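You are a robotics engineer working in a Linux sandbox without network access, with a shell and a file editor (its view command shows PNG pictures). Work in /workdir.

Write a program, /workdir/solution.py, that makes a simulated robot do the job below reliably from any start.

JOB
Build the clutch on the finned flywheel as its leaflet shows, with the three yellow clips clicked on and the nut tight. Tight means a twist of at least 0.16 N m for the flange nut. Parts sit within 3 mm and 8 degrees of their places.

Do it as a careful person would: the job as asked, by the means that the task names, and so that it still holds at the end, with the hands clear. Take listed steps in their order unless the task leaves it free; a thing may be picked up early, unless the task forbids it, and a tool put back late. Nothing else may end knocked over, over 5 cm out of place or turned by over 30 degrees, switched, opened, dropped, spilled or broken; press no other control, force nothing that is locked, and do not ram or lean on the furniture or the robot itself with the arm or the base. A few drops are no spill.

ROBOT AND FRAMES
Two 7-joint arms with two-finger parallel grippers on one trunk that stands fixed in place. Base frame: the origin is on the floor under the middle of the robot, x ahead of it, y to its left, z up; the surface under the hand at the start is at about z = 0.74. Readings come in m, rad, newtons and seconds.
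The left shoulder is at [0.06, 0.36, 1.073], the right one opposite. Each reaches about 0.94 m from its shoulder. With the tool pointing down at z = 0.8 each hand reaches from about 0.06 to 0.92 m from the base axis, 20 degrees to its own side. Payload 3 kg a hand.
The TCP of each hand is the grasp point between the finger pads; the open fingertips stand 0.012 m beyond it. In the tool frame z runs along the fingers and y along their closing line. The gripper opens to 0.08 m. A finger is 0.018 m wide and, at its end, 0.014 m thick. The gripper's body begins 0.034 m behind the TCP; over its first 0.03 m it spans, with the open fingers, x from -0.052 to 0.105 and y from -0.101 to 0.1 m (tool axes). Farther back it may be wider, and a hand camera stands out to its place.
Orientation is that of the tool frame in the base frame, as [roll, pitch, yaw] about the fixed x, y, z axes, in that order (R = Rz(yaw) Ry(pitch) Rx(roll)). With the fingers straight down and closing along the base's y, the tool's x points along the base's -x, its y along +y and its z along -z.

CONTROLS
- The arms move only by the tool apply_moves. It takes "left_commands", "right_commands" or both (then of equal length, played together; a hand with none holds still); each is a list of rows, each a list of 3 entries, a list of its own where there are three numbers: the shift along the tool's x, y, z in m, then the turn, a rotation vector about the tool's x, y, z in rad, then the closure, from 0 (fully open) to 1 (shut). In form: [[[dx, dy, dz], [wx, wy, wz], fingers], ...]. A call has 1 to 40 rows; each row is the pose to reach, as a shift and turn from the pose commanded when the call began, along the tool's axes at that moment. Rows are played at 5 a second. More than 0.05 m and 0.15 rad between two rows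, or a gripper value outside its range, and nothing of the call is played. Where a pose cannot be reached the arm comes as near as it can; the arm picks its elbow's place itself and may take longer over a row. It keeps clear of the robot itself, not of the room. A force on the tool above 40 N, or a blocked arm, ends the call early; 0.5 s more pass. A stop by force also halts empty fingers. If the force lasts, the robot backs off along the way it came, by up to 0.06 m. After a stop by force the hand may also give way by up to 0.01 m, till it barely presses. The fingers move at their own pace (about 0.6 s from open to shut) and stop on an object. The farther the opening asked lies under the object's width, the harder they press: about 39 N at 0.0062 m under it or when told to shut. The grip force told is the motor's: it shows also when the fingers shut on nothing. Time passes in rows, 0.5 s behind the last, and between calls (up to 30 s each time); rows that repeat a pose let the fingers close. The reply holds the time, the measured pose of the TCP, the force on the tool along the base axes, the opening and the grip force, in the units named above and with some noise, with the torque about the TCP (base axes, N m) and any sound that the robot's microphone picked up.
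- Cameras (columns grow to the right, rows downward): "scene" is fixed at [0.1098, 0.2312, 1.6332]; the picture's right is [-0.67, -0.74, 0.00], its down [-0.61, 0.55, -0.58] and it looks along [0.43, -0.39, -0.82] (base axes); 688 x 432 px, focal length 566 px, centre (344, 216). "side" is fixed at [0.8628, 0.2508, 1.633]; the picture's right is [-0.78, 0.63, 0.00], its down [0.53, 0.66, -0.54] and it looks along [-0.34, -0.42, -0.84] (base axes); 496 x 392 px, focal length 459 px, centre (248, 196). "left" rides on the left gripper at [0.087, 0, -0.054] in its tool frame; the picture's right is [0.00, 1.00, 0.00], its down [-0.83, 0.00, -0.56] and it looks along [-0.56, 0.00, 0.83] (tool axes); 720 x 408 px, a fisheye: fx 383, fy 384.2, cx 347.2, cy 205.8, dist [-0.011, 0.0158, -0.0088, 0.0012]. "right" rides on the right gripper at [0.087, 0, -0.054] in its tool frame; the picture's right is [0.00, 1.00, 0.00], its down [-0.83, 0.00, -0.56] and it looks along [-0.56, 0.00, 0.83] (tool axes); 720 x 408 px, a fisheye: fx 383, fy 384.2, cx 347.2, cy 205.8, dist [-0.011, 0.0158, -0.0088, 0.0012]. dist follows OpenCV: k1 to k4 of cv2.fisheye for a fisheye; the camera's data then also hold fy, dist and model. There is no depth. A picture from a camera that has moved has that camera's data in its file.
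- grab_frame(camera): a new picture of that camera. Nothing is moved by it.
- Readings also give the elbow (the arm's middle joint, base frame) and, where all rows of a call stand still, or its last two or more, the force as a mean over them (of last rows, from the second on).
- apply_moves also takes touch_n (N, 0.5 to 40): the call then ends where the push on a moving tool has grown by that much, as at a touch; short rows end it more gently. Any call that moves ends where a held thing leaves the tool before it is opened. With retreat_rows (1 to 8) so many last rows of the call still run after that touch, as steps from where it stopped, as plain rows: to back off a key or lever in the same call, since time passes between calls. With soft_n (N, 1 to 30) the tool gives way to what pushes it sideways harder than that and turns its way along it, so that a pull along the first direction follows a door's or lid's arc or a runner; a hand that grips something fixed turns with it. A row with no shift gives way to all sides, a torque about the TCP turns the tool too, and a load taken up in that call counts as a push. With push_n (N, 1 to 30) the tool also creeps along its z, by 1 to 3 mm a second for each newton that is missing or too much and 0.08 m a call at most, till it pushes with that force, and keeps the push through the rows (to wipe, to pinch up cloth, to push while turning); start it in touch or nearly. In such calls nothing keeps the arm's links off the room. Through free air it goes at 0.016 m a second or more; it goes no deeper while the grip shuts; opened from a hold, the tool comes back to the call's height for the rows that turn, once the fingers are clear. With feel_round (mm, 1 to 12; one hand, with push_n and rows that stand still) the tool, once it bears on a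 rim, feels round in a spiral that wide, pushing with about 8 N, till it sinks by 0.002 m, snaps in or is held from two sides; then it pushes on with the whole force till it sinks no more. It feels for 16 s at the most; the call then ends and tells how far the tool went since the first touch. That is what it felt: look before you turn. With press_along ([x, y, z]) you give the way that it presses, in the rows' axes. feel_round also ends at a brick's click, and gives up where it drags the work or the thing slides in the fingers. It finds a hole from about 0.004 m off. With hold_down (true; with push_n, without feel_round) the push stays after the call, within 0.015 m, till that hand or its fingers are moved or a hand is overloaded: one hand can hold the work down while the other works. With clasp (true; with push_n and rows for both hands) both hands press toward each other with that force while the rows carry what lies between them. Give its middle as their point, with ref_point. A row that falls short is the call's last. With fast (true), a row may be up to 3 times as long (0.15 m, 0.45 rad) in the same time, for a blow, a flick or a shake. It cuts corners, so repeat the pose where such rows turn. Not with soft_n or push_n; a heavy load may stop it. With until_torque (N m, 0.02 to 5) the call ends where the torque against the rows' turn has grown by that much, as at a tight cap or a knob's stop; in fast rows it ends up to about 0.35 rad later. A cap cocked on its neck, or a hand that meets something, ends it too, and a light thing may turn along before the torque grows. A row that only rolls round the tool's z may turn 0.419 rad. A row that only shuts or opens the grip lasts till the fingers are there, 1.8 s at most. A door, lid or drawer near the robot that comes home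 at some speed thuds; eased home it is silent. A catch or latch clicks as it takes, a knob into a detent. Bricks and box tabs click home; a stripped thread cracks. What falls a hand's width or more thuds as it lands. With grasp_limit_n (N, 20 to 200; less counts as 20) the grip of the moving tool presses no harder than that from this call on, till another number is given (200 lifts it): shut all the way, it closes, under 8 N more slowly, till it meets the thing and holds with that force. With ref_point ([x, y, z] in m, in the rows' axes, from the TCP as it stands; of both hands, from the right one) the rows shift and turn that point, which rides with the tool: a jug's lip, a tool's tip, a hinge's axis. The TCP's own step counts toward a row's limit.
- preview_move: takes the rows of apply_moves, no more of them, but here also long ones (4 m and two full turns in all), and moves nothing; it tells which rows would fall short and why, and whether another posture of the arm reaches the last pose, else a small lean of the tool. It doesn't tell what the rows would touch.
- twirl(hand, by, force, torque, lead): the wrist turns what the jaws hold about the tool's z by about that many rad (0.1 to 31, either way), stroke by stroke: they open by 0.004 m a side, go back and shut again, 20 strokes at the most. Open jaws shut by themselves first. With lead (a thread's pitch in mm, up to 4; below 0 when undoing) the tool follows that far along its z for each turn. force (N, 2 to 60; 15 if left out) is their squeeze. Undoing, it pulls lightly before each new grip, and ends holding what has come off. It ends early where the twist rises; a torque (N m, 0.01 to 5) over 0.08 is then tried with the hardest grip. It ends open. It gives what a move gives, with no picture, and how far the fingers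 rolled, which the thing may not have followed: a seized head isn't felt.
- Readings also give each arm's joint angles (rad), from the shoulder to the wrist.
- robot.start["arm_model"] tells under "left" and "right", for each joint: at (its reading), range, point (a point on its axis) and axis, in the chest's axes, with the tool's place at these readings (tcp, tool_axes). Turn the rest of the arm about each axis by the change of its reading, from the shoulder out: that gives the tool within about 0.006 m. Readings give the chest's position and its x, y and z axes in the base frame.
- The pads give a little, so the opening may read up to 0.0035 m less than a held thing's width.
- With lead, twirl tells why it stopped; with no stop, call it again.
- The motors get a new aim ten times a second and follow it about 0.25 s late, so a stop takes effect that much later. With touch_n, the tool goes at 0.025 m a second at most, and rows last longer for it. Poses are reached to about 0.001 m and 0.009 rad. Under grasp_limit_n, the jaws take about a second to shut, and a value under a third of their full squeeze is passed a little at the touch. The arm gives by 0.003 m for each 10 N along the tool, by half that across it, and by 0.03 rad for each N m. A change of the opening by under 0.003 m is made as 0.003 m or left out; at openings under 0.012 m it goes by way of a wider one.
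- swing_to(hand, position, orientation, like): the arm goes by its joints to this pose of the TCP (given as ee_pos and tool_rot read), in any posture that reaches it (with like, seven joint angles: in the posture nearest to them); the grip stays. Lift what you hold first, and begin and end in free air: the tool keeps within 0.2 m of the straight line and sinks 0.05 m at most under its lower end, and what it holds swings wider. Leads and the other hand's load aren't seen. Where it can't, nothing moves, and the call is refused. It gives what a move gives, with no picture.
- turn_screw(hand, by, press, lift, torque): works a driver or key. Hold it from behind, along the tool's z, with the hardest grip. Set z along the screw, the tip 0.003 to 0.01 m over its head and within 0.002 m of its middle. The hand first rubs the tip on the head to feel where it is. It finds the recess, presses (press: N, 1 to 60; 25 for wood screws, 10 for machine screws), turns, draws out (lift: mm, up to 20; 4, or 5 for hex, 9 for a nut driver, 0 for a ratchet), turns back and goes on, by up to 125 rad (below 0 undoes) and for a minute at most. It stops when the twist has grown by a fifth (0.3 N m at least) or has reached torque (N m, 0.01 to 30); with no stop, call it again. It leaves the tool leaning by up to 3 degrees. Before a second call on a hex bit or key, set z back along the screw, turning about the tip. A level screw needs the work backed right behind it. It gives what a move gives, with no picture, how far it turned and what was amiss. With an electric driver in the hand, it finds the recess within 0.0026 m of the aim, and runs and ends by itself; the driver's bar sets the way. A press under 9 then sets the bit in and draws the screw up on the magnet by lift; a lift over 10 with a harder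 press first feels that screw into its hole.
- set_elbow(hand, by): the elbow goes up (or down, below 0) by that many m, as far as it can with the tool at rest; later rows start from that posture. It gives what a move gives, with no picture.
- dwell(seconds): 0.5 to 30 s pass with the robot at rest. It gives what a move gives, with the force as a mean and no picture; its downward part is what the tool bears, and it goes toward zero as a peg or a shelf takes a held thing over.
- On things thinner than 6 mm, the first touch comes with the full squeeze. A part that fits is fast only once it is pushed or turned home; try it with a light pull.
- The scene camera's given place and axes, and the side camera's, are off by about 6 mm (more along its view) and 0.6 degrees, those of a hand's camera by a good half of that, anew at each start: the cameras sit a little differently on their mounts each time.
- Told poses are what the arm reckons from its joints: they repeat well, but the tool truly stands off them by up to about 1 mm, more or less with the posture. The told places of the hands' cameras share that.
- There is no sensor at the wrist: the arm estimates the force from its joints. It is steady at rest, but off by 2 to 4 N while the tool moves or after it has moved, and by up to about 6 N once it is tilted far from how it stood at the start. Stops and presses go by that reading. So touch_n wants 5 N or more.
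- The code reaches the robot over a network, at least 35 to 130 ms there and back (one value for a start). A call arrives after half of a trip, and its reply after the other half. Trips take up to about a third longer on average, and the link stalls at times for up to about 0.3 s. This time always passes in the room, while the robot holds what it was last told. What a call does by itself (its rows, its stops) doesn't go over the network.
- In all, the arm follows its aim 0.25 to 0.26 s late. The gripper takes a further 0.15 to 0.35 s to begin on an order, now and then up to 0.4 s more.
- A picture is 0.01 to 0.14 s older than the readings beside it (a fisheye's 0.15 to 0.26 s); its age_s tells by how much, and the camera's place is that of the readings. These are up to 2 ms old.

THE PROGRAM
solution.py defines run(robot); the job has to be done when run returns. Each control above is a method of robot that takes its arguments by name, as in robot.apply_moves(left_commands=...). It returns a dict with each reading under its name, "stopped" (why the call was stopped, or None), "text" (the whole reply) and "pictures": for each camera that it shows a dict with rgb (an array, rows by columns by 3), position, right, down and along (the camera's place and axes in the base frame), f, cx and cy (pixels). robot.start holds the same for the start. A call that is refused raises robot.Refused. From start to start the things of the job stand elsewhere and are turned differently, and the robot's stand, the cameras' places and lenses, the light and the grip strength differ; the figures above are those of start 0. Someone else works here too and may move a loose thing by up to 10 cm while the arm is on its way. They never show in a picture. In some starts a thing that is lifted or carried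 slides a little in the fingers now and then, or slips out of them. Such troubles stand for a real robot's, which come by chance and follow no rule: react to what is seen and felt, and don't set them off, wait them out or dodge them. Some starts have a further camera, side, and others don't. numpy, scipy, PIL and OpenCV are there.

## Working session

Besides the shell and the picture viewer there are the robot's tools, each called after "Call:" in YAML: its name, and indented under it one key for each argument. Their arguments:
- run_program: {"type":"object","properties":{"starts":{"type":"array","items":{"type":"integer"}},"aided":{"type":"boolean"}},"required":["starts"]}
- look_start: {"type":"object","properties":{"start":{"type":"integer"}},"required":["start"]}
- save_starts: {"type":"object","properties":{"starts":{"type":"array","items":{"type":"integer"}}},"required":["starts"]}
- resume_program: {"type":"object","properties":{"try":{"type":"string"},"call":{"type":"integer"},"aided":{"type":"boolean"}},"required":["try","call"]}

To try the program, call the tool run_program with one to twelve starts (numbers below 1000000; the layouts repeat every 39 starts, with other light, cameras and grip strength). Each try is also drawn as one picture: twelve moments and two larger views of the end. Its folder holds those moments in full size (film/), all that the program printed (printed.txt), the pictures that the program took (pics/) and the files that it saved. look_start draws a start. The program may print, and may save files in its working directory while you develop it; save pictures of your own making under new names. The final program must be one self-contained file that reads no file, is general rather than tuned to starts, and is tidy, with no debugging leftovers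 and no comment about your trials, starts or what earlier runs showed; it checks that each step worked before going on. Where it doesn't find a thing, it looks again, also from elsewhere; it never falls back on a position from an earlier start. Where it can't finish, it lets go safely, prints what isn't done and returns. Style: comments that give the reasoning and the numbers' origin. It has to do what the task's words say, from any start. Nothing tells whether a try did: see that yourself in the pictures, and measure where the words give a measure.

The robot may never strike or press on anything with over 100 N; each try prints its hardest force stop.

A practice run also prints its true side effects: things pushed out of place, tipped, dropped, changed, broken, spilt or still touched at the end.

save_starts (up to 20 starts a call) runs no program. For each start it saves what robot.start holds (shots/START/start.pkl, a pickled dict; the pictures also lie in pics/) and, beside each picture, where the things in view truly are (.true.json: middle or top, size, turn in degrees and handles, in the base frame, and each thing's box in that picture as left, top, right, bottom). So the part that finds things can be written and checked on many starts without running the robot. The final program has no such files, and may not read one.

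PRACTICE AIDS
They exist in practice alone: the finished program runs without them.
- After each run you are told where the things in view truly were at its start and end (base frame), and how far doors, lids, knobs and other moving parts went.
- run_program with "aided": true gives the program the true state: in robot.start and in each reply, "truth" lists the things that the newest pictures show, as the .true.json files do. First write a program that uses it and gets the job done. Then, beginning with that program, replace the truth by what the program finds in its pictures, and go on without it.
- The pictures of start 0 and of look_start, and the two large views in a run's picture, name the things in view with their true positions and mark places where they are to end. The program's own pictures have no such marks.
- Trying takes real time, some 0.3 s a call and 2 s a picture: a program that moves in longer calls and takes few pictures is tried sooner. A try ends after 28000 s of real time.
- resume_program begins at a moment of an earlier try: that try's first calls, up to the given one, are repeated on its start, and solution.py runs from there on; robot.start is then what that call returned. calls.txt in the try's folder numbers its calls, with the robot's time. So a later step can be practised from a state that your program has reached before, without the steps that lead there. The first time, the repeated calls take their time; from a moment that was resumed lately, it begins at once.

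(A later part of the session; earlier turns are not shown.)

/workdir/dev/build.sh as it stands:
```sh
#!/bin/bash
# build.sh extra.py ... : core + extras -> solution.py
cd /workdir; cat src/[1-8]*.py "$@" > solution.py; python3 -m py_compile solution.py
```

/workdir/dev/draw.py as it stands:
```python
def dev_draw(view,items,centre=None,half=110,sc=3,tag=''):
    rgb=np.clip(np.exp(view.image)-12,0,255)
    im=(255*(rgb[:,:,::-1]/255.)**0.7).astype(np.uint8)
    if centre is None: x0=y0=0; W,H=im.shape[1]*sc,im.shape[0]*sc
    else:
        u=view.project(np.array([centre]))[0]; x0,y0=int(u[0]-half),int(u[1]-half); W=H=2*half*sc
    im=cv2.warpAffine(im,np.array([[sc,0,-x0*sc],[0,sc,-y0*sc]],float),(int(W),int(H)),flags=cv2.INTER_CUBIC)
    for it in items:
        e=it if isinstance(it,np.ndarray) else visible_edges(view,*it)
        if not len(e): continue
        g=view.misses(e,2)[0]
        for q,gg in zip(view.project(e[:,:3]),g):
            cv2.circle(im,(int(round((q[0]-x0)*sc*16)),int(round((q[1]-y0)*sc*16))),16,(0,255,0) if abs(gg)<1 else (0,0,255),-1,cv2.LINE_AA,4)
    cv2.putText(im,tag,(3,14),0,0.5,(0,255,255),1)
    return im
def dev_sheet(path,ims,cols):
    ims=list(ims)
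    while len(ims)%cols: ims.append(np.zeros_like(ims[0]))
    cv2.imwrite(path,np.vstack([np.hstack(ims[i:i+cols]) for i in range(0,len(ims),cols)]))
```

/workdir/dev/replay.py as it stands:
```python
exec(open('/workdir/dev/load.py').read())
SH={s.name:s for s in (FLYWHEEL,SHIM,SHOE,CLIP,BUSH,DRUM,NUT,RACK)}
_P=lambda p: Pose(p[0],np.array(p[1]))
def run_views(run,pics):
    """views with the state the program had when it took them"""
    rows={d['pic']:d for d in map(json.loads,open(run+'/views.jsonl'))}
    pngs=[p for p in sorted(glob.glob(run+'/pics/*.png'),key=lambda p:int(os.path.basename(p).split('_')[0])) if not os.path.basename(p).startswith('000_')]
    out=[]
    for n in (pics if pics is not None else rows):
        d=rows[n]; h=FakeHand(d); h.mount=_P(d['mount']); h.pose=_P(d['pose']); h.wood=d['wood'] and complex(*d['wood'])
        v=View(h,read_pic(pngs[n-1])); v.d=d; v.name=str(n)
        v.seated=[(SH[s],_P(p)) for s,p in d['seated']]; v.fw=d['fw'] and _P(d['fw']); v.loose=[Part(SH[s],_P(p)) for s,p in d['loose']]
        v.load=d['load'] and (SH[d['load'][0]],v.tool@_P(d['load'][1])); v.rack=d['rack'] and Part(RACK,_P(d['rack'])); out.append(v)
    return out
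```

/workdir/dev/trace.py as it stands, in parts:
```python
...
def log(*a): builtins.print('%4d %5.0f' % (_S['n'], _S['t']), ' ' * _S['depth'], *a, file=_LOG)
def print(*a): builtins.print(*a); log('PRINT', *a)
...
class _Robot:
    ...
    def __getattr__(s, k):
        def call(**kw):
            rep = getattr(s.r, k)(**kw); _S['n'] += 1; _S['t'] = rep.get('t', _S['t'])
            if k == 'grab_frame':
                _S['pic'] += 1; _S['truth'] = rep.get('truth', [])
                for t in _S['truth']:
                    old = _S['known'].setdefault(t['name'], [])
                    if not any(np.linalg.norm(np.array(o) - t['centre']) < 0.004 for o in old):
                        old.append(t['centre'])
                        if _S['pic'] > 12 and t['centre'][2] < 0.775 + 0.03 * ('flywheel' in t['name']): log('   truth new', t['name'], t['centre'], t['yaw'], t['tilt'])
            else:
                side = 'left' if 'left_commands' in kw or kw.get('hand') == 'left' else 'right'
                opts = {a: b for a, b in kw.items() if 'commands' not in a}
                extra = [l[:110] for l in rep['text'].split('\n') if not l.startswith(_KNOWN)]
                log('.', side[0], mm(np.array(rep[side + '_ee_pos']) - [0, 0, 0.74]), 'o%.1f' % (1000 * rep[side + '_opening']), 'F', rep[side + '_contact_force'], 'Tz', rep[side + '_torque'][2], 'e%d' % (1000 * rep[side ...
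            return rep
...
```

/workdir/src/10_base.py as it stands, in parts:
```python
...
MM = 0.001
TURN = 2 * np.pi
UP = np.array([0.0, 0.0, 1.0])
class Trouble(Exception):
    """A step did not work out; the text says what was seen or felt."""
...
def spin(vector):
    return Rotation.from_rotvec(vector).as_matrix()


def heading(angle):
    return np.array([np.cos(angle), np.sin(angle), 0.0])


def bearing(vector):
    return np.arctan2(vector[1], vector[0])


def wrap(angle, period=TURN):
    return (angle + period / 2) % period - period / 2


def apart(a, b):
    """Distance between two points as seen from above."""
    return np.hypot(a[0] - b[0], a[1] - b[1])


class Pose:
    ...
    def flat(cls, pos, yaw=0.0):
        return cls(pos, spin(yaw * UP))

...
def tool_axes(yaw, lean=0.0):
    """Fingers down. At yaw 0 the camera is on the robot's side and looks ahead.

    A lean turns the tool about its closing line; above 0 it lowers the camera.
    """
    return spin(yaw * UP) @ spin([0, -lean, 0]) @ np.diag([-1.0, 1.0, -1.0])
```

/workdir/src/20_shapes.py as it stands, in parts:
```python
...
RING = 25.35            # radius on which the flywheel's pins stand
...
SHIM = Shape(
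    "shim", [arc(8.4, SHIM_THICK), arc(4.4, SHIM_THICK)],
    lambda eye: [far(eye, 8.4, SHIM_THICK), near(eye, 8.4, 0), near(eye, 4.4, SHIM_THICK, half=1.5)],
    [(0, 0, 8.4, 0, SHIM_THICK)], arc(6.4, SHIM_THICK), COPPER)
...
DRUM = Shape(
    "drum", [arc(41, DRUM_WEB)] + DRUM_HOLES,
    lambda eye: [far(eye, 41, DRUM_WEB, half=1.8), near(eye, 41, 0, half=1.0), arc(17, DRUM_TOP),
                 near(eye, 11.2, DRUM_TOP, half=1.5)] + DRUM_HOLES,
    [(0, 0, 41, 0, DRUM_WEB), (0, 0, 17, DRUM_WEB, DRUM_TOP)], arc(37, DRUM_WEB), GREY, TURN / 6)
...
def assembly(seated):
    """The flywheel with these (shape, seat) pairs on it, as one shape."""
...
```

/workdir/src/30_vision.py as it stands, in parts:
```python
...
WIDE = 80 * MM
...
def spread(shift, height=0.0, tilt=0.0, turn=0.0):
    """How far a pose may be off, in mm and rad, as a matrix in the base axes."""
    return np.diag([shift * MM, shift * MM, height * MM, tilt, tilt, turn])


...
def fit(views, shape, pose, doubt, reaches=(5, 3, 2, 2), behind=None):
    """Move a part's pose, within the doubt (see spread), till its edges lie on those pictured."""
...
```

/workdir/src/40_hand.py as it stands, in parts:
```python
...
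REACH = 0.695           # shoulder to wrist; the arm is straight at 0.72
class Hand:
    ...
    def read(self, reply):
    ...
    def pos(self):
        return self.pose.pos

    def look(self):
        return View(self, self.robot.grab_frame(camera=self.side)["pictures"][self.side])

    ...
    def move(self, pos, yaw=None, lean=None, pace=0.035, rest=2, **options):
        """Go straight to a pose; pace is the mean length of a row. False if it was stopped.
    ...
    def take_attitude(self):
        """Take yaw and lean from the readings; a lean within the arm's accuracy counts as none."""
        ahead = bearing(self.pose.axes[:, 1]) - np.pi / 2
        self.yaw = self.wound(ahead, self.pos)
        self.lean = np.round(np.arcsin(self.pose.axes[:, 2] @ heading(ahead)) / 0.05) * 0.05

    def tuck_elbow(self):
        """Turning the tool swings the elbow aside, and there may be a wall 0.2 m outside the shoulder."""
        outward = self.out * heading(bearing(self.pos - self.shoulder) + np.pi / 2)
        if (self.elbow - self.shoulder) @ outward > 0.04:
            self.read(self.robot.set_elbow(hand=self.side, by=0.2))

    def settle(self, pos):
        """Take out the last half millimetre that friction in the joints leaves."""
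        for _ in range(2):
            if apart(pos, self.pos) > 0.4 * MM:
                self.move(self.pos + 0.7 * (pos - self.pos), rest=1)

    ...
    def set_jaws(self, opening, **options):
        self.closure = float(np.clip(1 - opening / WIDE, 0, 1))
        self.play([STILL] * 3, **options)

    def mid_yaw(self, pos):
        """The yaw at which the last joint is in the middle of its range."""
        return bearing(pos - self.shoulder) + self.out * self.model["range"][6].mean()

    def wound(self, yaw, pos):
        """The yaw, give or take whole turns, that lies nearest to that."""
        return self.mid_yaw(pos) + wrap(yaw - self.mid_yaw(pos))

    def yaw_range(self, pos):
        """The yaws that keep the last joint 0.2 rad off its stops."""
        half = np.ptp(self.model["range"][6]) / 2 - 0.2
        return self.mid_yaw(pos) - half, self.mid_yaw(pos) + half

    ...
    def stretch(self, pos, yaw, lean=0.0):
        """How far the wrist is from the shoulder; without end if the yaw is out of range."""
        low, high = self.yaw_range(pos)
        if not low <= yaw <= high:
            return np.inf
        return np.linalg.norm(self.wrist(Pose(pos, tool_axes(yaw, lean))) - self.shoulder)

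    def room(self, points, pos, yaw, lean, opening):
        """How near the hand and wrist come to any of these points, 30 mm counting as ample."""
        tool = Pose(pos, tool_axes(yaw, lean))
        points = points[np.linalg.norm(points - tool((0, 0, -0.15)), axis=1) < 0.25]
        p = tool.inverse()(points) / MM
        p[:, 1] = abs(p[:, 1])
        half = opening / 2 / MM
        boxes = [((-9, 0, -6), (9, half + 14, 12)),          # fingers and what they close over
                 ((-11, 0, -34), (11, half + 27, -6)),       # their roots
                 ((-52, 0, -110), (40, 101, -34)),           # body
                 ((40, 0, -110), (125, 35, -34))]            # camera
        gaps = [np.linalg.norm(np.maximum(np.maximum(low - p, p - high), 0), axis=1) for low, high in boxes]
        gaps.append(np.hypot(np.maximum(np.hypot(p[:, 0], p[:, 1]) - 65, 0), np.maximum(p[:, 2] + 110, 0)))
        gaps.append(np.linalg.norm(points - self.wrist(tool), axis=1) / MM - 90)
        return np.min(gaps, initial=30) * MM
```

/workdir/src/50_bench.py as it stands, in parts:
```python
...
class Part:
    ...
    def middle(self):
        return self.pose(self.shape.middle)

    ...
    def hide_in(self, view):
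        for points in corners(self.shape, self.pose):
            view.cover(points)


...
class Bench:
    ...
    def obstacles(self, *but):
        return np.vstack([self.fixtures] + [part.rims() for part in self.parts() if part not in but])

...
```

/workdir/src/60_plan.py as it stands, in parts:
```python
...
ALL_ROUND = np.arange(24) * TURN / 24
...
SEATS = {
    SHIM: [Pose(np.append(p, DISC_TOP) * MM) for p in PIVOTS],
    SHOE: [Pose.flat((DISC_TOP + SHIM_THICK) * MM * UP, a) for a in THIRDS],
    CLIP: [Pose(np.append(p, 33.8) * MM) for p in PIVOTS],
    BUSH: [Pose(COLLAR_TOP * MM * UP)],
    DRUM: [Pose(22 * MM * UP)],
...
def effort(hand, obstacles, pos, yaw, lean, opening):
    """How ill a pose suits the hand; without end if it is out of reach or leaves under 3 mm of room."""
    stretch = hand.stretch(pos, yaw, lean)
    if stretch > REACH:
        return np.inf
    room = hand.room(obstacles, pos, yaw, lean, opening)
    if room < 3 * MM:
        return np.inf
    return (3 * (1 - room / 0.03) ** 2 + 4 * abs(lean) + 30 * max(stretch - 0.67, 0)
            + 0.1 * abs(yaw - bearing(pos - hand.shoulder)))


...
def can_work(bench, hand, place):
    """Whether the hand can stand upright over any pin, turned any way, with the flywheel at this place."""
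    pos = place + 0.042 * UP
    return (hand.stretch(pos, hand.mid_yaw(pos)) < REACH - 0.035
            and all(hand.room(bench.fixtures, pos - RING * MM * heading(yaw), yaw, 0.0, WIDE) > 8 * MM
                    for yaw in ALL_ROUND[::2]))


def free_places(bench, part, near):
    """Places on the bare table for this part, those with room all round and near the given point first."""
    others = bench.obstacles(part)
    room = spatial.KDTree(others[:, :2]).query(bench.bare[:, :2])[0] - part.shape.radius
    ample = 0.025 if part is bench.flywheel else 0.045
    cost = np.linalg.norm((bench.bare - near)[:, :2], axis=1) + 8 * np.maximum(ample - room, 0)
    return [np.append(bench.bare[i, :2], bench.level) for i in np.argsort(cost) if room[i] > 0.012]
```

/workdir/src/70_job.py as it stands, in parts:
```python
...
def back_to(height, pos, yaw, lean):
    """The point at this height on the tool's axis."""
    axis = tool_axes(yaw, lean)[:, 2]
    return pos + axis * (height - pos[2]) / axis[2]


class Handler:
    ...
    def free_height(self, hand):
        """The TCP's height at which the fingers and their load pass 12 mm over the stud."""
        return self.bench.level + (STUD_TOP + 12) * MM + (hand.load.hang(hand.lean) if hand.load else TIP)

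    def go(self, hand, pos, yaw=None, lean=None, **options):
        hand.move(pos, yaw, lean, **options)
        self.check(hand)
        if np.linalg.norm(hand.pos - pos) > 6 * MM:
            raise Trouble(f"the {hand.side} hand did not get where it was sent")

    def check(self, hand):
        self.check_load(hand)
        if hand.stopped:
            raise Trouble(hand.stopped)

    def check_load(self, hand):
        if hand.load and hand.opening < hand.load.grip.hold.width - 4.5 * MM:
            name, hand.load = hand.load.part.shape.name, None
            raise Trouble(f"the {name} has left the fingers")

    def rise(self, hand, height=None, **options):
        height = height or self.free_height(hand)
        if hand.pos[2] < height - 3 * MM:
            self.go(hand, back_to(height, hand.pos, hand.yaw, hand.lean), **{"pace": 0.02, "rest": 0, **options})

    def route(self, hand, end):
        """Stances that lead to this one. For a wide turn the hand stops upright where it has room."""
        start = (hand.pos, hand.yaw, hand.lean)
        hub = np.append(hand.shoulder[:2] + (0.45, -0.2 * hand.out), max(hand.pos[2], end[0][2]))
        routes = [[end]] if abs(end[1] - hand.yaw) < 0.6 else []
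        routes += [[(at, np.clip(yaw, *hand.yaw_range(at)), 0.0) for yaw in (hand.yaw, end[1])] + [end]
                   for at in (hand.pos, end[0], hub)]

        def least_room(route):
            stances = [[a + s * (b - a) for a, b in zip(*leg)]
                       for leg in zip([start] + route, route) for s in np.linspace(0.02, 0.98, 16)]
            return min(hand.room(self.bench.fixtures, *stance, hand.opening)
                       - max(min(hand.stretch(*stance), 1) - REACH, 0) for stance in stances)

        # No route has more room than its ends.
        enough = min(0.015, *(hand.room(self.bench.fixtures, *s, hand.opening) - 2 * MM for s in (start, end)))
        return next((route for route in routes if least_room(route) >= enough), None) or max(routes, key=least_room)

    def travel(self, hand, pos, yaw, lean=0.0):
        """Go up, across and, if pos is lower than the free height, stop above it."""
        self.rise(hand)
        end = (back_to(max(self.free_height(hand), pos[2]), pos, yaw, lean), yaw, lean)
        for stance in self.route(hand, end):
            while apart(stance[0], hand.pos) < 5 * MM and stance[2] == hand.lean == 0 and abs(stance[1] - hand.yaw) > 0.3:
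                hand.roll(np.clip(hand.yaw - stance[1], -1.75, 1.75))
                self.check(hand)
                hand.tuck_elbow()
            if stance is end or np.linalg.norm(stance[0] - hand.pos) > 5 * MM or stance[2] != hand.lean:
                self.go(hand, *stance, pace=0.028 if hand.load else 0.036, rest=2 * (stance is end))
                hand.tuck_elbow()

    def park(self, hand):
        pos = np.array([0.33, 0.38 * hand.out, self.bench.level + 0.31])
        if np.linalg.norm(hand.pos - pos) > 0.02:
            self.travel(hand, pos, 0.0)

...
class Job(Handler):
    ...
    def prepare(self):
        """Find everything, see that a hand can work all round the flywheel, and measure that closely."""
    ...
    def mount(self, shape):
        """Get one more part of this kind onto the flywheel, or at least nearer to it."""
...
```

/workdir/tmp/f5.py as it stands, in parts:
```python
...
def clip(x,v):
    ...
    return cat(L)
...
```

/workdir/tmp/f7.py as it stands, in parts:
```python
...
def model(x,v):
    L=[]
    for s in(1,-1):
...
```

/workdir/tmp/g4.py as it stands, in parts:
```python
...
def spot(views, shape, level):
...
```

Call:
resume_program:
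  try: "022_start40"
  call: 87
  aided: true

```text
start 40: the program ran to its end; ended at 139 s after 16 calls; force stops 0; side effects: none; picture: runs/023_start40/film.png
truly, at the start (base frame, m): finned flywheel middle [0.654, -0.105, 0.776], turned -93.0 degrees; copper shim middle [0.595, 0.086, 0.756], turned -90.0 degrees; clutch shoe middle [0.747, 0.217, 0.746], turned 99.0 degrees; copper shim middle [0.595, 0.055, 0.747], turned -96.0 degrees; clutch shoe middle [0.511, 0.212, 0.746], turned -80.0 degrees; copper shim middle [0.595, -0.006, 0.756], turned -90.0 degrees; clutch shoe middle [0.659, 0.135, 0.746], turned 180.0 degrees; bronze bush middle [0.722, 0.05, 0.756], turned 17.0 degrees; clutch drum middle [0.472, -0.265, 0.76], turned -170.0 degrees; pivot clip middle [0.767, -0.072, 0.744], turned -21.0 degrees; pivot clip middle [0.598, -0.218, 0.744], turned -59.0 degrees; pivot clip middle [0.527, -0.176, 0.744], turned -166.0 degrees; flange nut middle [0.774, -0.212, 0.747], turned 44.0 degrees; valve cap middle [0.595, 0.281, 0.751], turned -90.0 degrees; valve cap middle [0.595, 0.353, 0.751], turned -90.0 degrees; inlet strainer middle [0.68, 0.32, 0.766], turned -90.0 degrees
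truly, at the end (base frame, m): finned flywheel middle [0.654, -0.105, 0.776], turned -93.0 degrees; copper shim middle [0.595, 0.086, 0.756], turned -90.0 degrees; clutch shoe middle [0.747, 0.217, 0.746], turned 99.0 degrees; copper shim middle [0.595, 0.055, 0.747], turned -96.0 degrees; clutch shoe middle [0.511, 0.212, 0.746], turned -80.0 degrees; copper shim middle [0.551, -0.1, 0.741], turned 68.0 degrees; clutch shoe middle [0.659, 0.135, 0.746], turned 180.0 degrees; bronze bush middle [0.722, 0.05, 0.756], turned 17.0 degrees; clutch drum middle [0.472, -0.265, 0.76], turned -170.0 degrees; pivot clip middle [0.767, -0.072, 0.744], turned -21.0 degrees; pivot clip middle [0.598, -0.218, 0.744], turned -59.0 degrees; pivot clip middle [0.527, -0.176, 0.744], turned -166.0 degrees; flange nut middle [0.774, -0.212, 0.747], turned 44.0 degrees; clutch leaflet middle [0.924, -0.12, 0.873], turned -90.0 degrees; valve cap middle [0.595, 0.353, 0.751], turned -90.0 degrees; valve cap middle [0.595, 0.425, 0.751], turned -90.0 degrees
start t104.8 [ 551. -100.  837.] yaw 0.00 sw 9 [ 0.218 -0.231  1.328] [ 0.81  0.43 -0.31  2.19  0.24  0.56  0.32] 
0.1 t105.7 [ 529. -127.  858.] yaw 0.00 sw 7 [ 0.196 -0.256  1.351] [ 0.82  0.3  -0.34  2.32  0.2   0.54  0.32] 
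0.2 t106.6 [ 507. -156.  879.] yaw 0.00 sw 4 [ 0.172 -0.285  1.37 ] [ 0.82  0.18 -0.38  2.43  0.12  0.55  0.34] 
0.3 t107.6 [ 484. -183.  901.] yaw 0.00 sw 1 [ 0.145 -0.319  1.386] [ 0.82  0.04 -0.42  2.53  0.03  0.57  0.37] 
0.4 t108.5 [ 464. -212.  922.] yaw 0.00 sw -3 [ 0.115 -0.355  1.395] [ 0.78 -0.1  -0.44  2.62 -0.08  0.61  0.4 ] 
0.5 t109.5 [ 440. -240.  943.] yaw 0.00 sw -7 [ 0.077 -0.392  1.398] [ 0.72 -0.26 -0.44  2.7  -0.18  0.68  0.44] 
0.6 t110.4 [ 419. -268.  965.] yaw 0.00 sw -11 [ 0.037 -0.427  1.392] [ 0.69 -0.42 -0.47  2.76 -0.26  0.77  0.44] 
swing t112.4 [ 550. -100.  900.] yaw 0.50 sw 1 [ 0.201 -0.278  1.356] [ 0.56  0.27 -0.08  2.2   0.03  0.68 -0.03] 
swing t116.4 [ 550. -100.  900.] yaw 2.99 sw -2 [ 0.208 -0.291  1.356] [ 0.39  0.27  0.1   2.2  -0.05  0.67 -2.47] 
swing t122.4 [650.  -0. 900.] yaw -1.00 sw 10 [ 0.257 -0.2    1.278] [ 0.77  0.64 -0.26  1.61  0.2   0.92  1.43] 
swing t125.2 [ 399. -360. 1050.] yaw 0.00 sw -0 [-0.062 -0.36   1.376] [-0.   -0.64  0.    2.73  0.    1.05 -0.  ] 
mv t128.3 [ 552. -100.  870.] yaw 0.50 sw -5 [ 0.231 -0.296  1.344] [ 0.26  0.34  0.22  2.2  -0.13  0.62  0.08] 
down t129.9 [ 551. -100.  769.] yaw 0.50 sw -6 [ 0.284 -0.275  1.295] [ 0.31  0.57  0.16  2.17 -0.21  0.41  0.13] 
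up t131.4 [550. -99. 871.] yaw 0.50 sw -5 [ 0.229 -0.296  1.345] [ 0.26  0.34  0.23  2.21 -0.13  0.61  0.08] 
down touch t137.5 [ 550. -100.  770.] yaw 0.50 sw -6 [ 0.284 -0.274  1.295] [ 0.31  0.57  0.16  2.16 -0.22  0.43  0.14] 
up t139.1 [ 550. -100.  870.] yaw 0.50 sw -5 [ 0.229 -0.296  1.345] [ 0.26  0.34  0.22  2.21 -0.13  0.61  0.09]
```

```bash
cd /workdir; cat > tmp/h4.py <<'E'
exec(open('/workdir/dev/replay.py').read())
for run in ('runs/019_start40','runs/022_start40','runs/022_start46'):
    rows=[json.loads(l) for l in open(run+'/views.jsonl')]
    pics=[d['pic'] for d in rows if d['load'] and d['pose'][0][2]<0.80 and apart(d['pose'][0],d['fw'][0])<0.03]
    out=[]
    for v in run_views(run,pics):
        T=v.d['truth']; fw=[t for t in T if 'flywheel' in t['name']][0]; sh=min([t for t in T if 'shim' in t['name']],key=lambda t:np.linalg.norm(t['centre']-v.tool.pos))
        pose=fit([v],SHIM,v.load[1],spread(1,0.5,0.03)); Part(SHIM,pose).hide_in(v)
        whole=assembly(v.seated); f=fit([v],whole,Pose.flat(np.append(v.fw.pos[:2],v.d['level']),v.fw.yaw),spread(2,0.2,0,0.03),(8,5,3,2,2))
        h=-v.tool.axes[:,0]; s=np.cross(UP,h); B=np.array([h,s,UP])
        ef=B@(f.pos-(np.array(fw['centre'])-[0,0,0.03625]))/MM; es=B@(pose.pos-(np.array(sh['centre'])-[0,0,0.00075]))/MM
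        out.append(np.r_[ef,es,ef-es,np.degrees(wrap(f.yaw-np.radians(fw['yaw']+90),TURN/3))])
    out=np.array(out); print(run,len(out),'level',v.d['level'],'mount',(v.hand.mount.pos-v.hand.told_mount.pos)/MM); print(' est-true fw(h,s,z), shim, diff, yaw',out.mean(0).round(2),'\n',out.std(0).round(2))
E
python3 tmp/h4.py
```

```text
Traceback (most recent call last):
  File "/workdir/tmp/h4.py", line 13, in <module>
    out=np.array(out); print(run,len(out),'level',v.d['level'],'mount',(v.hand.mount.pos-v.hand.told_mount.pos)/MM); print(' est-true fw(h,s,z), shim, diff, yaw',out.mean(0).round(2),'\n',out.std(0).round(2))
                                                  ^
NameError: name 'v' is not defined
```

```bash
cd /workdir; python3 - <<'E'
import json
for l in list(open('/workdir/runs/022_start40/views.jsonl'))[21:25]:
    d=json.loads(l); print(d['pic'],d['load'] and d['load'][0],d['pose'][0],d['fw'][0])
E
```

```text
22 shim [0.6491, -0.097, 0.8367] [0.6539142641925701, -0.10515215449892534, 0.7400702461950378]
23 shim [0.6427, -0.0828, 0.7926] [0.6538465174252089, -0.10516993307632506, 0.739866679245758]
24 shim [0.6434, -0.0835, 0.7927] [0.6543126138559621, -0.10602415950917597, 0.7399633013324226]
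25 shim [0.6428, -0.0842, 0.7928] [0.6542185459145963, -0.10624223381583328, 0.7399715246719288]
```

```bash
cd /workdir; sed -i "s#('runs/019_start40','runs/022_start40','runs/022_start46')#('runs/022_start40','runs/022_start46')#" tmp/h4.py; python3 tmp/h4.py
```

```text
runs/022_start40 7 level 0.7400702461950378 mount [-2.1839 -1.1077  3.86  ]
 est-true fw(h,s,z), shim, diff, yaw [ 1.1  -0.31  0.24 -0.86 -0.2  -0.27  1.96 -0.11  0.51 -0.49] 
 [0.11 0.07 0.02 0.37 0.24 0.33 0.33 0.26 0.33 0.1 ]
runs/022_start46 17 level 0.7395066333605033 mount [ 0.7156  3.8013 -2.4872]
 est-true fw(h,s,z), shim, diff, yaw [ 1.28 -0.45 -0.3  -1.26 -0.29 -1.09  2.55 -0.16  0.8   0.51] 
 [0.27 0.63 0.03 1.95 0.55 0.57 2.05 0.38 0.57 0.32]
```

```bash
cd /workdir; python3 - <<'E'
p='src/40_hand.py'; s=open(p).read()
a=s.index("    def tuck_elbow(self):"); b=s.index("    def settle(self, pos):")
s=s[:a]+'''    def chain(self, joints):
        """The tool's pose at these joint angles, and each joint's axis and a point on it."""
        frame, axes, points = self.chest, [], []
        for turn, axis, point in zip(joints - self.model["at"], self.model["axis"], self.model["point"]):
            axes.append(frame.axes @ axis)
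            points.append(frame(point))
            frame = frame @ Pose(point, spin(turn * axis)) @ Pose(-point)
        return frame @ Pose(self.model["tcp"], self.model["tool_axes"].T), np.array(axes), np.array(points)

    def posture(self, pos, yaw, lean):
        """Joint angles for this stance with the upper arm untwisted, which keeps the elbow on top."""
        ahead = bearing(pos - self.shoulder)
        joints = np.array([-self.out * ahead, 0.4, 0, 2.0, 0, 0.75, -self.out * (ahead - yaw)])
        for _ in range(10):
            tool, axes, points = self.chain(joints)
            miss = np.r_[pos - tool.pos, Rotation.from_matrix(tool_axes(yaw, lean) @ tool.axes.T).as_rotvec()]
            effect = np.c_[np.cross(axes, tool.pos - points), axes].T * (1, 1, 0, 1, 1, 1, 1)
            joints += np.clip(np.linalg.lstsq(effect, miss, rcond=0.01)[0], -0.4, 0.4)
        return np.clip(joints, *self.model["range"].T)

    def swing(self, pos, yaw, lean):
        """Go by the joints. Over many straight moves the elbow would wander, and a wall stands close beside it."""
        try:
            self.read(self.robot.swing_to(
                hand=self.side, position=pos.tolist(), like=self.posture(pos, yaw, lean).tolist(),
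                orientation=Rotation.from_matrix(tool_axes(yaw, lean)).as_euler("xyz").tolist()))
        except self.robot.Refused:
            self.move(pos, yaw, lean)
        self.take_attitude()

'''+s[b:]
s=s.replace('''    def room(self, points, pos, yaw, lean, opening):
        """How near the hand and wrist come to any of these points, 30 mm counting as ample."""
        tool = Pose(pos, tool_axes(yaw, lean))
''','''    def room(self, points, tool, opening):
        """How near the hand and wrist come to any of these points, 30 mm counting as ample."""
''')
open(p,'w').write(s)
p='src/60_plan.py'; s=open(p).read()
s=s.replace("room = hand.room(obstacles, pos, yaw, lean, opening)","room = hand.room(obstacles, Pose(pos, tool_axes(yaw, lean)), opening)")
s=s.replace("hand.room(bench.fixtures, pos - RING * MM * heading(yaw), yaw, 0.0, WIDE)","hand.room(bench.fixtures, Pose(pos - RING * MM * heading(yaw), tool_axes(yaw)), WIDE)")
open(p,'w').write(s)
p='src/70_job.py'; s=open(p).read()
a=s.index("    def route(self, hand, end):"); b=s.index("    def park(self, hand):")
s=s[:a]+'''    def route(self, hand, end):
        """Stances that lead to this one. Where turning on the way would be tight, the hand turns upright on the spot."""
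        hub = np.append(hand.shoulder[:2] + (0.45, -0.2 * hand.out), max(hand.pos[2], end[0][2]))
        routes = [[end]] + [[(at, np.clip(yaw, *hand.yaw_range(at)), 0.0) for yaw in (hand.yaw, end[1])] + [end]
                            for at in (hand.pos, end[0], hub)]

        def room(tool):
            return min(hand.room(self.bench.fixtures, tool, hand.opening), tool.pos[2] - self.free_height(hand) + 0.025)

        def least_room(route):
            postures = [hand.joints] + [hand.posture(*stance) for stance in route]
            return (min(room(hand.chain(joints)[0]) for leg in zip(postures, postures[1:])
                        for joints in np.linspace(*leg, 2 + int(abs(leg[1] - leg[0]).max() / 0.1)))
                    - max(hand.stretch(*stance) > REACH for stance in route))

        # No route has more room than its ends.
        enough = min(0.015, room(hand.pose) - 2 * MM, room(Pose(end[0], tool_axes(*end[1:]))) - 2 * MM)
        return next((route for route in routes if least_room(route) >= enough), None) or max(routes, key=least_room)

    def travel(self, hand, pos, yaw, lean=0.0):
        """Go up, across and, if pos is lower than the free height, stop above it."""
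        self.rise(hand)
        end = (back_to(max(self.free_height(hand), pos[2]), pos, yaw, lean), yaw, lean)
        for stance in self.route(hand, end):
            if np.linalg.norm(stance[0] - hand.pos) > 2 * MM or abs(stance[1] - hand.yaw) + abs(stance[2] - hand.lean) > 0.03:
                hand.swing(*stance)
                self.check(hand, stance[0])

'''+s[b:]
s=s.replace('''        hand.move(pos, yaw, lean, **options)
        self.check(hand)
        if np.linalg.norm(hand.pos - pos) > 6 * MM:
            raise Trouble(f"the {hand.side} hand did not get where it was sent")

    def check(self, hand):
        self.check_load(hand)
        if hand.stopped:
            raise Trouble(hand.stopped)
''','''        hand.move(pos, yaw, lean, **options)
        self.check(hand, pos)

    def check(self, hand, pos):
        self.check_load(hand)
        if hand.stopped or np.linalg.norm(hand.pos - pos) > 6 * MM:
            raise Trouble(f"the {hand.side} hand did not get where it was sent")
''')
s=s.replace("            hand.tuck_elbow()\n","")
s=s.replace("pos = np.array([0.33, 0.38 * hand.out, self.bench.level + 0.31])","pos = np.array([0.38, 0.36 * hand.out, self.bench.level + 0.31])")
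open(p,'w').write(s)
E
grep -n "tuck\|\.room(" src/*.py
cat > tmp/i1.py <<'E'
exec(open('/workdir/dev/load.py').read())
class R: start=pickle.load(open('/workdir/shots/0/start.pkl','rb'))
for side in ('left','right'):
    h=Hand(R,side); print(h.chain(h.joints)[0].pos,h.pos, np.abs(h.chain(h.joints)[0].axes-h.pose.axes).max())
    for pos,yaw,lean in (((0.55,0.1*h.out,0.9),0.5,0),((0.38,0.36*h.out,1.05),0,0),((0.75,0.1*h.out,0.83),-h.out*3,0),((0.85,0.1*h.out,0.83),-h.out*0.3,0.3),((0.6,0.1*h.out,0.83),-h.out*2,-0.6),((0.37,0.35*h.out,0.84),0,0)):
        t=time.time(); q=h.posture(np.array(pos),yaw,lean); T=h.chain(q)[0]; print(q,(T.pos-pos)/MM,np.abs(T.axes-tool_axes(yaw,lean)).max().round(4),h.stretch(np.array(pos),yaw,lean).round(3),'%.3f'%(time.time()-t))
E
python3 tmp/i1.py
```

```text
src/60_plan.py:74:    room = hand.room(obstacles, Pose(pos, tool_axes(yaw, lean)), opening)
src/60_plan.py:146:            and all(hand.room(bench.fixtures, Pose(pos - RING * MM * heading(yaw), tool_axes(yaw)), WIDE) > 8 * MM
src/70_job.py:66:            return min(hand.room(self.bench.fixtures, tool, hand.opening), tool.pos[2] - self.free_height(hand) + 0.025)
[0.5586 0.1948 1.0209] [0.5591 0.1958 1.0214] 0.0005485875503923635
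[ 0.4882  0.267  -0.      2.2022  0.      0.6725  0.9883] [0. 0. 0.] 0.0 0.468 0.003
[ 0.0003 -0.7178 -0.      2.7794  0.      1.08    0.0004] [0. 0. 0.] 0.0 0.298 0.003
[ 0.3605  0.8837  0.      1.3538  0.0001  0.9041 -2.6395] [ 0. -0.  0.] 0.0 0.65 0.003
[ 0.3188  1.1041  0.      1.0421 -0.0085  0.6955  0.0247] [-0.  0. -0.] 0.0 0.689 0.002
[ 0.579   0.5829 -0.      1.9146 -0.7812  0.9156 -0.8463] [-0.  0.  0.] 0.0 0.529 0.003
[ 0.0325 -0.1227 -0.      3.0032 -0.0002  0.2612  0.0328] [-0.  0. -0.] 0.0 0.223 0.003
[ 0.5324 -0.2854  1.0866] [ 0.5324 -0.285   1.087 ] 0.0006181244321392887
[ 0.4877  0.2664  0.      2.2027 -0.0001  0.6725 -0.0124] [ 0. -0.  0.] 0.0 0.468 0.003
[-0.0004 -0.718  -0.      2.7793  0.0001  1.0803 -0.0006] [-0.  0. -0.] 0.0 0.298 0.003
[ 0.3604  0.8834  0.      1.3542 -0.0001  0.904  -2.6397] [0. 0. 0.] 0.0 0.65 0.003
[ 0.3185  1.1035 -0.      1.0432 -0.0087  0.6951  0.0242] [-0. -0.  0.] 0.0 0.689 0.003
[ 0.5788  0.5827 -0.      1.9149 -0.7815  0.9154 -0.8463] [0. 0. 0.] 0.0 0.529 0.002
[ 0.0318 -0.1234  0.      3.0034 -0.      0.2617  0.0318] [ 0. -0.  0.] 0.0 0.223 0.002
```

```bash
cd /workdir; cat > tmp/e2.py <<'E'

def run(robot):
    robot=_Robot(robot); job=Job(robot); job.prepare(); b=job.bench; A=job.worker; L=b.level
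    def snap(tag):
        A.read(robot.dwell(seconds=0.5)); log('TAG',tag); A.look()
    # table texture
    spot=free_places(b,Part(DRUM,Pose()),np.array([0.55,-0.1,L]))
    spot=next(p for p in spot if all(effort(A,b.obstacles(),p+0.016*UP,A.wound(y,p),0,0.016)<1.5 for y in ALL_ROUND[::3]))
    A.set_jaws(0.016)
    for k in range(4):
        yaw=A.mid_yaw(spot)+(k-1.5)*np.pi/2
        job.travel(A,spot+0.16*UP,yaw); A.look(); snap('table')
        for h in (0.09,0.04,0.016):
            job.go(A,spot+h*UP,pace=0.015); snap('table')
    # flywheel entry
    for k in range(3):
        pin=b.flywheel.pose(SEATS[SHIM][k].pos); yaw=A.wound(bearing(b.flywheel.middle-pin),pin)
        pin[2]=L; job.travel(A,pin+0.015*heading(yaw),yaw); snap('fw high')
        job.go(A,pin+0.097*UP); job.go(A,pin+0.07*UP,pace=0.01); snap('fw mid'); job.go(A,pin+0.0545*UP,pace=0.005); snap('fw low')
    shim=[p for p in b.loose if p.shape is SHIM][0]; A.set_jaws(0.026)
    for k in range(4):
        c=np.append(shim.middle[:2],L); yaw=A.wound(b.rack.yaw+k*np.pi/2,c)
        job.travel(A,c,yaw); snap('shim')
        job.go(A,c+0.055*UP,pace=0.015); snap('shim'); job.go(A,c+0.0295*UP,pace=0.006); snap('shim')
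    job.rise(A)
E
dev/build.sh dev/trace.py tmp/e2.py
```

```text
(no output)
```

Call:
run_program:
  starts: [42,43]
  aided: true

```text
start 42: the program crashed; ended at 56 s after 41 calls; force stops 0; side effects: none; picture: runs/024_start42/film.png
truly, at the start (base frame, m): finned flywheel middle [0.636, -0.13, 0.776], turned -88.0 degrees; copper shim middle [0.595, 0.086, 0.756], turned -90.0 degrees; clutch shoe middle [0.667, 0.009, 0.746], turned -34.0 degrees; copper shim middle [0.595, 0.04, 0.756], turned -90.0 degrees; clutch shoe middle [0.506, -0.026, 0.746], turned 39.0 degrees; copper shim middle [0.595, -0.006, 0.756], turned -90.0 degrees; clutch shoe middle [0.74, 0.045, 0.746], turned 173.0 degrees; bronze bush middle [0.584, -0.305, 0.756], turned -9.0 degrees; clutch drum middle [0.711, -0.259, 0.76], turned 118.0 degrees; pivot clip middle [0.743, -0.111, 0.744], turned 153.0 degrees; pivot clip middle [0.619, -0.212, 0.744], turned 150.0 degrees; pivot clip middle [0.614, -0.476, 0.744], turned 29.0 degrees; flange nut middle [0.73, -0.032, 0.747], turned -52.0 degrees; valve cap middle [0.595, 0.281, 0.751], turned -90.0 degrees; inlet strainer middle [0.68, 0.32, 0.766], turned -90.0 degrees; valve cap middle [0.595, 0.353, 0.751], turned -90.0 degrees
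truly, at the end (base frame, m): finned flywheel middle [0.636, -0.13, 0.776], turned -88.0 degrees; copper shim middle [0.595, 0.086, 0.756], turned -90.0 degrees; clutch shoe middle [0.667, 0.009, 0.746], turned -34.0 degrees; copper shim middle [0.595, 0.04, 0.756], turned -90.0 degrees; clutch shoe middle [0.506, -0.026, 0.746], turned 39.0 degrees; copper shim middle [0.595, -0.006, 0.756], turned -90.0 degrees; clutch shoe middle [0.74, 0.045, 0.746], turned 173.0 degrees; bronze bush middle [0.584, -0.305, 0.756], turned -9.0 degrees; clutch drum middle [0.711, -0.259, 0.76], turned 118.0 degrees; pivot clip middle [0.743, -0.111, 0.744], turned 153.0 degrees; pivot clip middle [0.619, -0.212, 0.744], turned 150.0 degrees; pivot clip middle [0.614, -0.476, 0.744], turned 29.0 degrees; flange nut middle [0.73, -0.032, 0.747], turned -52.0 degrees; clutch leaflet middle [0.9, -0.108, 0.873], turned -90.0 degrees; valve cap middle [0.595, 0.353, 0.751], turned -90.0 degrees; valve cap middle [0.595, 0.425, 0.751], turned -90.0 degrees
Traceback (most recent call last):
  File "solution.py", line 1651, in run
    spot=next(p for p in spot if all(effort(A,b.obstacles(),p+0.016*UP,A.wound(y,p),0,0.016)<1.5 for y in ALL_ROUND[::3]))
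StopIteration

start 43: the program crashed; ended at 53 s after 41 calls; force stops 0; side effects: none; picture: runs/024_start43/film.png
truly, at the start (base frame, m): finned flywheel middle [0.629, -0.13, 0.776], turned 91.0 degrees; copper shim middle [0.595, 0.086, 0.756], turned -90.0 degrees; clutch shoe middle [0.67, 0.036, 0.746], turned -118.0 degrees; copper shim middle [0.595, 0.04, 0.756], turned -90.0 degrees; clutch shoe middle [0.525, 0.109, 0.746], turned 131.0 degrees; copper shim middle [0.595, -0.006, 0.756], turned -90.0 degrees; clutch shoe middle [0.508, -0.068, 0.746], turned 14.0 degrees; bronze bush middle [0.748, -0.203, 0.756], turned -160.0 degrees; clutch drum middle [0.612, -0.431, 0.76], turned -76.0 degrees; pivot clip middle [0.63, -0.335, 0.744], turned 123.0 degrees; pivot clip middle [0.701, -0.301, 0.744], turned -66.0 degrees; pivot clip middle [0.648, -0.216, 0.744], turned -2.0 degrees; flange nut middle [0.491, -0.3, 0.747], turned 66.0 degrees; valve cap middle [0.595, 0.281, 0.751], turned -90.0 degrees
truly, at the end (base frame, m): finned flywheel middle [0.629, -0.13, 0.776], turned 91.0 degrees; copper shim middle [0.595, 0.086, 0.756], turned -90.0 degrees; clutch shoe middle [0.67, 0.036, 0.746], turned -118.0 degrees; copper shim middle [0.595, 0.04, 0.756], turned -90.0 degrees; clutch shoe middle [0.525, 0.109, 0.746], turned 131.0 degrees; copper shim middle [0.595, -0.006, 0.756], turned -90.0 degrees; clutch shoe middle [0.508, -0.068, 0.746], turned 14.0 degrees; bronze bush middle [0.748, -0.203, 0.756], turned -160.0 degrees; clutch drum middle [0.612, -0.431, 0.76], turned -76.0 degrees; pivot clip middle [0.63, -0.335, 0.744], turned 123.0 degrees; pivot clip middle [0.701, -0.301, 0.744], turned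 -66.0 degrees; pivot clip middle [0.648, -0.216, 0.744], turned -2.0 degrees; flange nut middle [0.491, -0.3, 0.747], turned 66.0 degrees; clutch leaflet middle [0.924, -0.12, 0.873], turned -90.0 degrees; valve cap middle [0.595, 0.353, 0.751], turned -90.0 degrees; valve cap middle [0.595, 0.425, 0.751], turned -90.0 degrees
Traceback (most recent call last):
  File "solution.py", line 1651, in run
    spot=next(p for p in spot if all(effort(A,b.obstacles(),p+0.016*UP,A.wound(y,p),0,0.016)<1.5 for y in ALL_ROUND[::3]))
StopIteration
```

```bash
cd /workdir; grep -v TAG runs/024_start42/log.txt | cut -c1-170 | sed -n '3,12p;28,85p'
```

```text
   1     2    . r [ 379.5 -359.9  310.6] o80.0 F [1.0, -0.5, 0.4] Tz 0.15 e-361 {'hand': 'right', 'position': [0.38, -0.36, 1.05], 'like': [-0.0009383816249230429, -0.716
   2     3    . l [587.3 200.1 290.3] o80.0 F [0.5, -0.2, 0.0] Tz 0.11 e332  
   3     5    . l [370.1 170.4 249.6] o80.0 F [1.0, 0.6, -0.2] Tz 0.04 e391 {'hand': 'left', 'position': [0.37, 0.17, 0.99], 'like': [0.5500996793030086, -0.4533795382503
   4     5    look -> pic 1 yaw 0.00 lean 0.00 elbow [0.   0.39 1.39]
   5     7    . l [510.4 170.  250. ] o80.0 F [-0.1, 1.3, -1.4] Tz 0.08 e336 {'hand': 'left', 'position': [0.51, 0.17, 0.99], 'like': [0.39989419751467453, -0.06745318507
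   6     7    look -> pic 2 yaw 0.00 lean -0.00 elbow [0.12 0.34 1.39]
   7     8    . l [640.1 170.1 249.9] o80.0 F [0.6, 0.8, -1.5] Tz -0.05 e309 {'hand': 'left', 'position': [0.64, 0.17, 0.99], 'like': [0.31699022432878565, 0.268902515732
   8     8    look -> pic 3 yaw 0.00 lean -0.00 elbow [0.22 0.31 1.36]
   9    10    . l [770.4 170.1 250.2] o80.0 F [0.2, 1.0, -1.4] Tz -0.02 e292 {'hand': 'left', 'position': [0.77, 0.17, 0.99], 'like': [0.26191356386167763, 0.671903627302
  10    10    look -> pic 4 yaw 0.00 lean -0.00 elbow [0.31 0.29 1.27]
  26    28    look -> pic 11 yaw -0.00 lean 0.00 elbow [ 0.14 -0.31  1.39]
  27    30    . r [370.  -90.  249.9] o80.0 F [1.6, -0.4, -0.1] Tz -0.04 e-366 {'hand': 'right', 'position': [0.37, -0.09, 0.99], 'like': [0.7157024993672563, -0.29689555
  28    30    look -> pic 12 yaw -0.00 lean 0.00 elbow [ 0.05 -0.37  1.4 ]
  28    30    map_out -> None
  28    30   survey -> fw [ 636.1 -131.     0. ] y0.0 t0.00; drum [ 712. -261.]; bush [ 585. -306.]; shoe [507. -27.]; shoe [668.   7.]; shoe [739.  42.]; nut [730. -33.]
  29    39    . r [576.4  65.7 129.6] o80.0 F [0.9, 0.1, -1.0] Tz 0.02 e-203 {'hand': 'right', 'position': [0.5756581174559189, 0.06599847735828543, 0.87], 'like': [0.689
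  30    39    look -> pic 13 yaw 0.64 lean -0.00 elbow [ 0.25 -0.2   1.29]
  31    40    . r [617.9   9.9 130. ] o80.0 F [1.9, -0.3, 0.8] Tz -0.03 e-223 {'hand': 'right', 'position': [0.6173448657282247, 0.009764901814119622, 0.87], 'like': [0.5
  32    40    look -> pic 14 yaw 0.64 lean -0.00 elbow [ 0.27 -0.22  1.28]
  32    40    find_rest -> [595.2  -6.   15. ] y0.0 t0.00 m0.90 TRUTH-est [-0. -0.  0.] tilt 0
  32    40    find_rest -> [595.3  39.6  15. ] y0.0 t0.00 m0.81 TRUTH-est [-0.  0.  0.] tilt 0
  32    40    find_rest -> [595.4  85.4  15. ] y0.0 t0.00 m0.82 TRUTH-est [-0.  1.  0.] tilt 0
  32    40   look_at_shims -> [595.   39.8  -0. ] y89.8 t0.00
  33    43   . r [617.8  10.1 130. ] o80.0 F [1.5, 0.0, 0.6] Tz -0.14 e-223  
  34    45   . r [ 649.6 -122.7  140.2] o80.0 F [-0.3, -0.2, -0.4] Tz 0.03 e-277 {'hand': 'right', 'position': [0.6494946001787534, -0.12428307675131685, 0.88], 'like': [
  35    45   look -> pic 15 yaw 0.46 lean 0.00 elbow [ 0.27 -0.28  1.31]
  35    45   locate -> flywheel [ 636.4 -131.1    0. ] y1.4 t0.00 m0.76 TRUTH-est [-0.  1. -0.] tilt 0
  36    48   . r [ 644.9 -142.1   99.7] o80.0 F [0.6, -0.7, 0.7] Tz -0.18 e-277 {'hand': 'right', 'position': [0.645254772623193, -0.14317855793156575, 0.8400254871271625
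  37    48   look -> pic 16 yaw -0.94 lean 0.00 elbow [ 0.28 -0.28  1.3 ]
  38    53   . r [ 631.7 -116.5   99.9] o80.0 F [-0.5, 0.0, -0.1] Tz 0.11 e-267 {'hand': 'right', 'position': [0.6320446254193166, -0.11673064564812051, 0.840025487127162
  39    53   look -> pic 17 yaw 1.86 lean -0.00 elbow [ 0.28 -0.27  1.3 ]
  40    56   . r [ 620.9 -132.7  100.1] o80.0 F [0.9, -1.1, -0.3] Tz 0.03 e-278 {'hand': 'right', 'position': [0.6214797046271671, -0.13291388495150158, 0.840025487127162
  41    56   look -> pic 18 yaw 3.26 lean -0.00 elbow [ 0.27 -0.28  1.31]
  41    56  prepare -> right fw [ 636.1 -130.6   -0.3] y1.8 t0.00 m0.82 mount [-3.8  0.5  0.8]
```

```bash
cd /workdir; python3 - <<'E'
p='tmp/e2.py'; s=open(p).read()
s=s.replace("A.wound(y,p),0,0.016)<1.5 for y in ALL_ROUND[::3]","A.mid_yaw(p)+(k-1.5)*np.pi/2,0,0.016)<2.2 for k in range(4)")
s=s.replace("yaw=A.wound(b.rack.yaw+k*np.pi/2,c)","yaw=A.mid_yaw(c)+(k-1.5)*np.pi/2")
open(p,'w').write(s)
p='dev/trace.py'; s=open(p).read()
s=s.replace("if 'commands' not in a}","if 'commands' not in a} if k != 'swing_to' else 'swing'")
open(p,'w').write(s)
E
dev/build.sh dev/trace.py tmp/e2.py
```

```text
(no output)
```

Call:
run_program:
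  starts: [42,43]
  aided: true

```text
start 42: the program crashed; ended at 56 s after 41 calls; force stops 0; side effects: none; picture: runs/025_start42/film.png
truly, at the start (base frame, m): finned flywheel middle [0.636, -0.13, 0.776], turned -88.0 degrees; copper shim middle [0.595, 0.086, 0.756], turned -90.0 degrees; clutch shoe middle [0.667, 0.009, 0.746], turned -34.0 degrees; copper shim middle [0.595, 0.04, 0.756], turned -90.0 degrees; clutch shoe middle [0.506, -0.026, 0.746], turned 39.0 degrees; copper shim middle [0.595, -0.006, 0.756], turned -90.0 degrees; clutch shoe middle [0.74, 0.045, 0.746], turned 173.0 degrees; bronze bush middle [0.584, -0.305, 0.756], turned -9.0 degrees; clutch drum middle [0.711, -0.259, 0.76], turned 118.0 degrees; pivot clip middle [0.743, -0.111, 0.744], turned 153.0 degrees; pivot clip middle [0.619, -0.212, 0.744], turned 150.0 degrees; pivot clip middle [0.614, -0.476, 0.744], turned 29.0 degrees; flange nut middle [0.73, -0.032, 0.747], turned -52.0 degrees; valve cap middle [0.595, 0.281, 0.751], turned -90.0 degrees; inlet strainer middle [0.68, 0.32, 0.766], turned -90.0 degrees; valve cap middle [0.595, 0.353, 0.751], turned -90.0 degrees
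truly, at the end (base frame, m): finned flywheel middle [0.549, -0.123, 0.776], turned -87.0 degrees; copper shim middle [0.595, 0.086, 0.756], turned -90.0 degrees; clutch shoe middle [0.667, 0.009, 0.746], turned -34.0 degrees; copper shim middle [0.595, 0.04, 0.756], turned -90.0 degrees; clutch shoe middle [0.506, -0.026, 0.746], turned 39.0 degrees; copper shim middle [0.595, -0.006, 0.756], turned -90.0 degrees; clutch shoe middle [0.74, 0.045, 0.746], turned 173.0 degrees; bronze bush middle [0.584, -0.305, 0.756], turned -9.0 degrees; clutch drum middle [0.711, -0.259, 0.76], turned 118.0 degrees; pivot clip middle [0.743, -0.111, 0.744], turned 153.0 degrees; pivot clip middle [0.619, -0.212, 0.744], turned 150.0 degrees; pivot clip middle [0.614, -0.476, 0.744], turned 29.0 degrees; flange nut middle [0.73, -0.032, 0.747], turned -52.0 degrees; clutch leaflet middle [0.9, -0.108, 0.873], turned -90.0 degrees; valve cap middle [0.595, 0.353, 0.751], turned -90.0 degrees; valve cap middle [0.595, 0.425, 0.751], turned -90.0 degrees
Traceback (most recent call last):
  File "solution.py", line 1646, in run
    robot=_Robot(robot); job=Job(robot); job.prepare(); b=job.bench; A=job.worker; L=b.level
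                                         ~~~~~~~~~~~^^
  File "solution.py", line 1593, in g
    try: r = f(*a, **k)
             ~^^^^^^^^^
  File "solution.py", line 1338, in prepare
    raise Trouble("the pictures of the flywheel do not agree")
<run_path>.Trouble: the pictures of the flywheel do not agree

start 43: the program ran to its end; ended at 200 s after 172 calls; force stops 0; side effects: none; picture: runs/025_start43/film.png
truly, at the start (base frame, m): finned flywheel middle [0.629, -0.13, 0.776], turned 91.0 degrees; copper shim middle [0.595, 0.086, 0.756], turned -90.0 degrees; clutch shoe middle [0.67, 0.036, 0.746], turned -118.0 degrees; copper shim middle [0.595, 0.04, 0.756], turned -90.0 degrees; clutch shoe middle [0.525, 0.109, 0.746], turned 131.0 degrees; copper shim middle [0.595, -0.006, 0.756], turned -90.0 degrees; clutch shoe middle [0.508, -0.068, 0.746], turned 14.0 degrees; bronze bush middle [0.748, -0.203, 0.756], turned -160.0 degrees; clutch drum middle [0.612, -0.431, 0.76], turned -76.0 degrees; pivot clip middle [0.63, -0.335, 0.744], turned 123.0 degrees; pivot clip middle [0.701, -0.301, 0.744], turned -66.0 degrees; pivot clip middle [0.648, -0.216, 0.744], turned -2.0 degrees; flange nut middle [0.491, -0.3, 0.747], turned 66.0 degrees; valve cap middle [0.595, 0.281, 0.751], turned -90.0 degrees
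truly, at the end (base frame, m): finned flywheel middle [0.629, -0.13, 0.776], turned 91.0 degrees; copper shim middle [0.595, 0.086, 0.756], turned -90.0 degrees; clutch shoe middle [0.67, 0.036, 0.746], turned -118.0 degrees; copper shim middle [0.595, 0.04, 0.756], turned -90.0 degrees; clutch shoe middle [0.525, 0.109, 0.746], turned 131.0 degrees; copper shim middle [0.595, -0.006, 0.756], turned -90.0 degrees; clutch shoe middle [0.508, -0.068, 0.746], turned 14.0 degrees; bronze bush middle [0.748, -0.203, 0.756], turned -160.0 degrees; clutch drum middle [0.612, -0.431, 0.76], turned -76.0 degrees; pivot clip middle [0.63, -0.335, 0.744], turned 123.0 degrees; pivot clip middle [0.701, -0.301, 0.744], turned -66.0 degrees; pivot clip middle [0.648, -0.216, 0.744], turned -2.0 degrees; flange nut middle [0.491, -0.3, 0.747], turned 66.0 degrees; valve cap middle [0.595, 0.281, 0.751], turned -90.0 degrees; inlet strainer middle [0.68, 0.32, 0.766], turned -90.0 degrees; valve cap middle [0.595, 0.353, 0.751], turned -90.0 degrees
```

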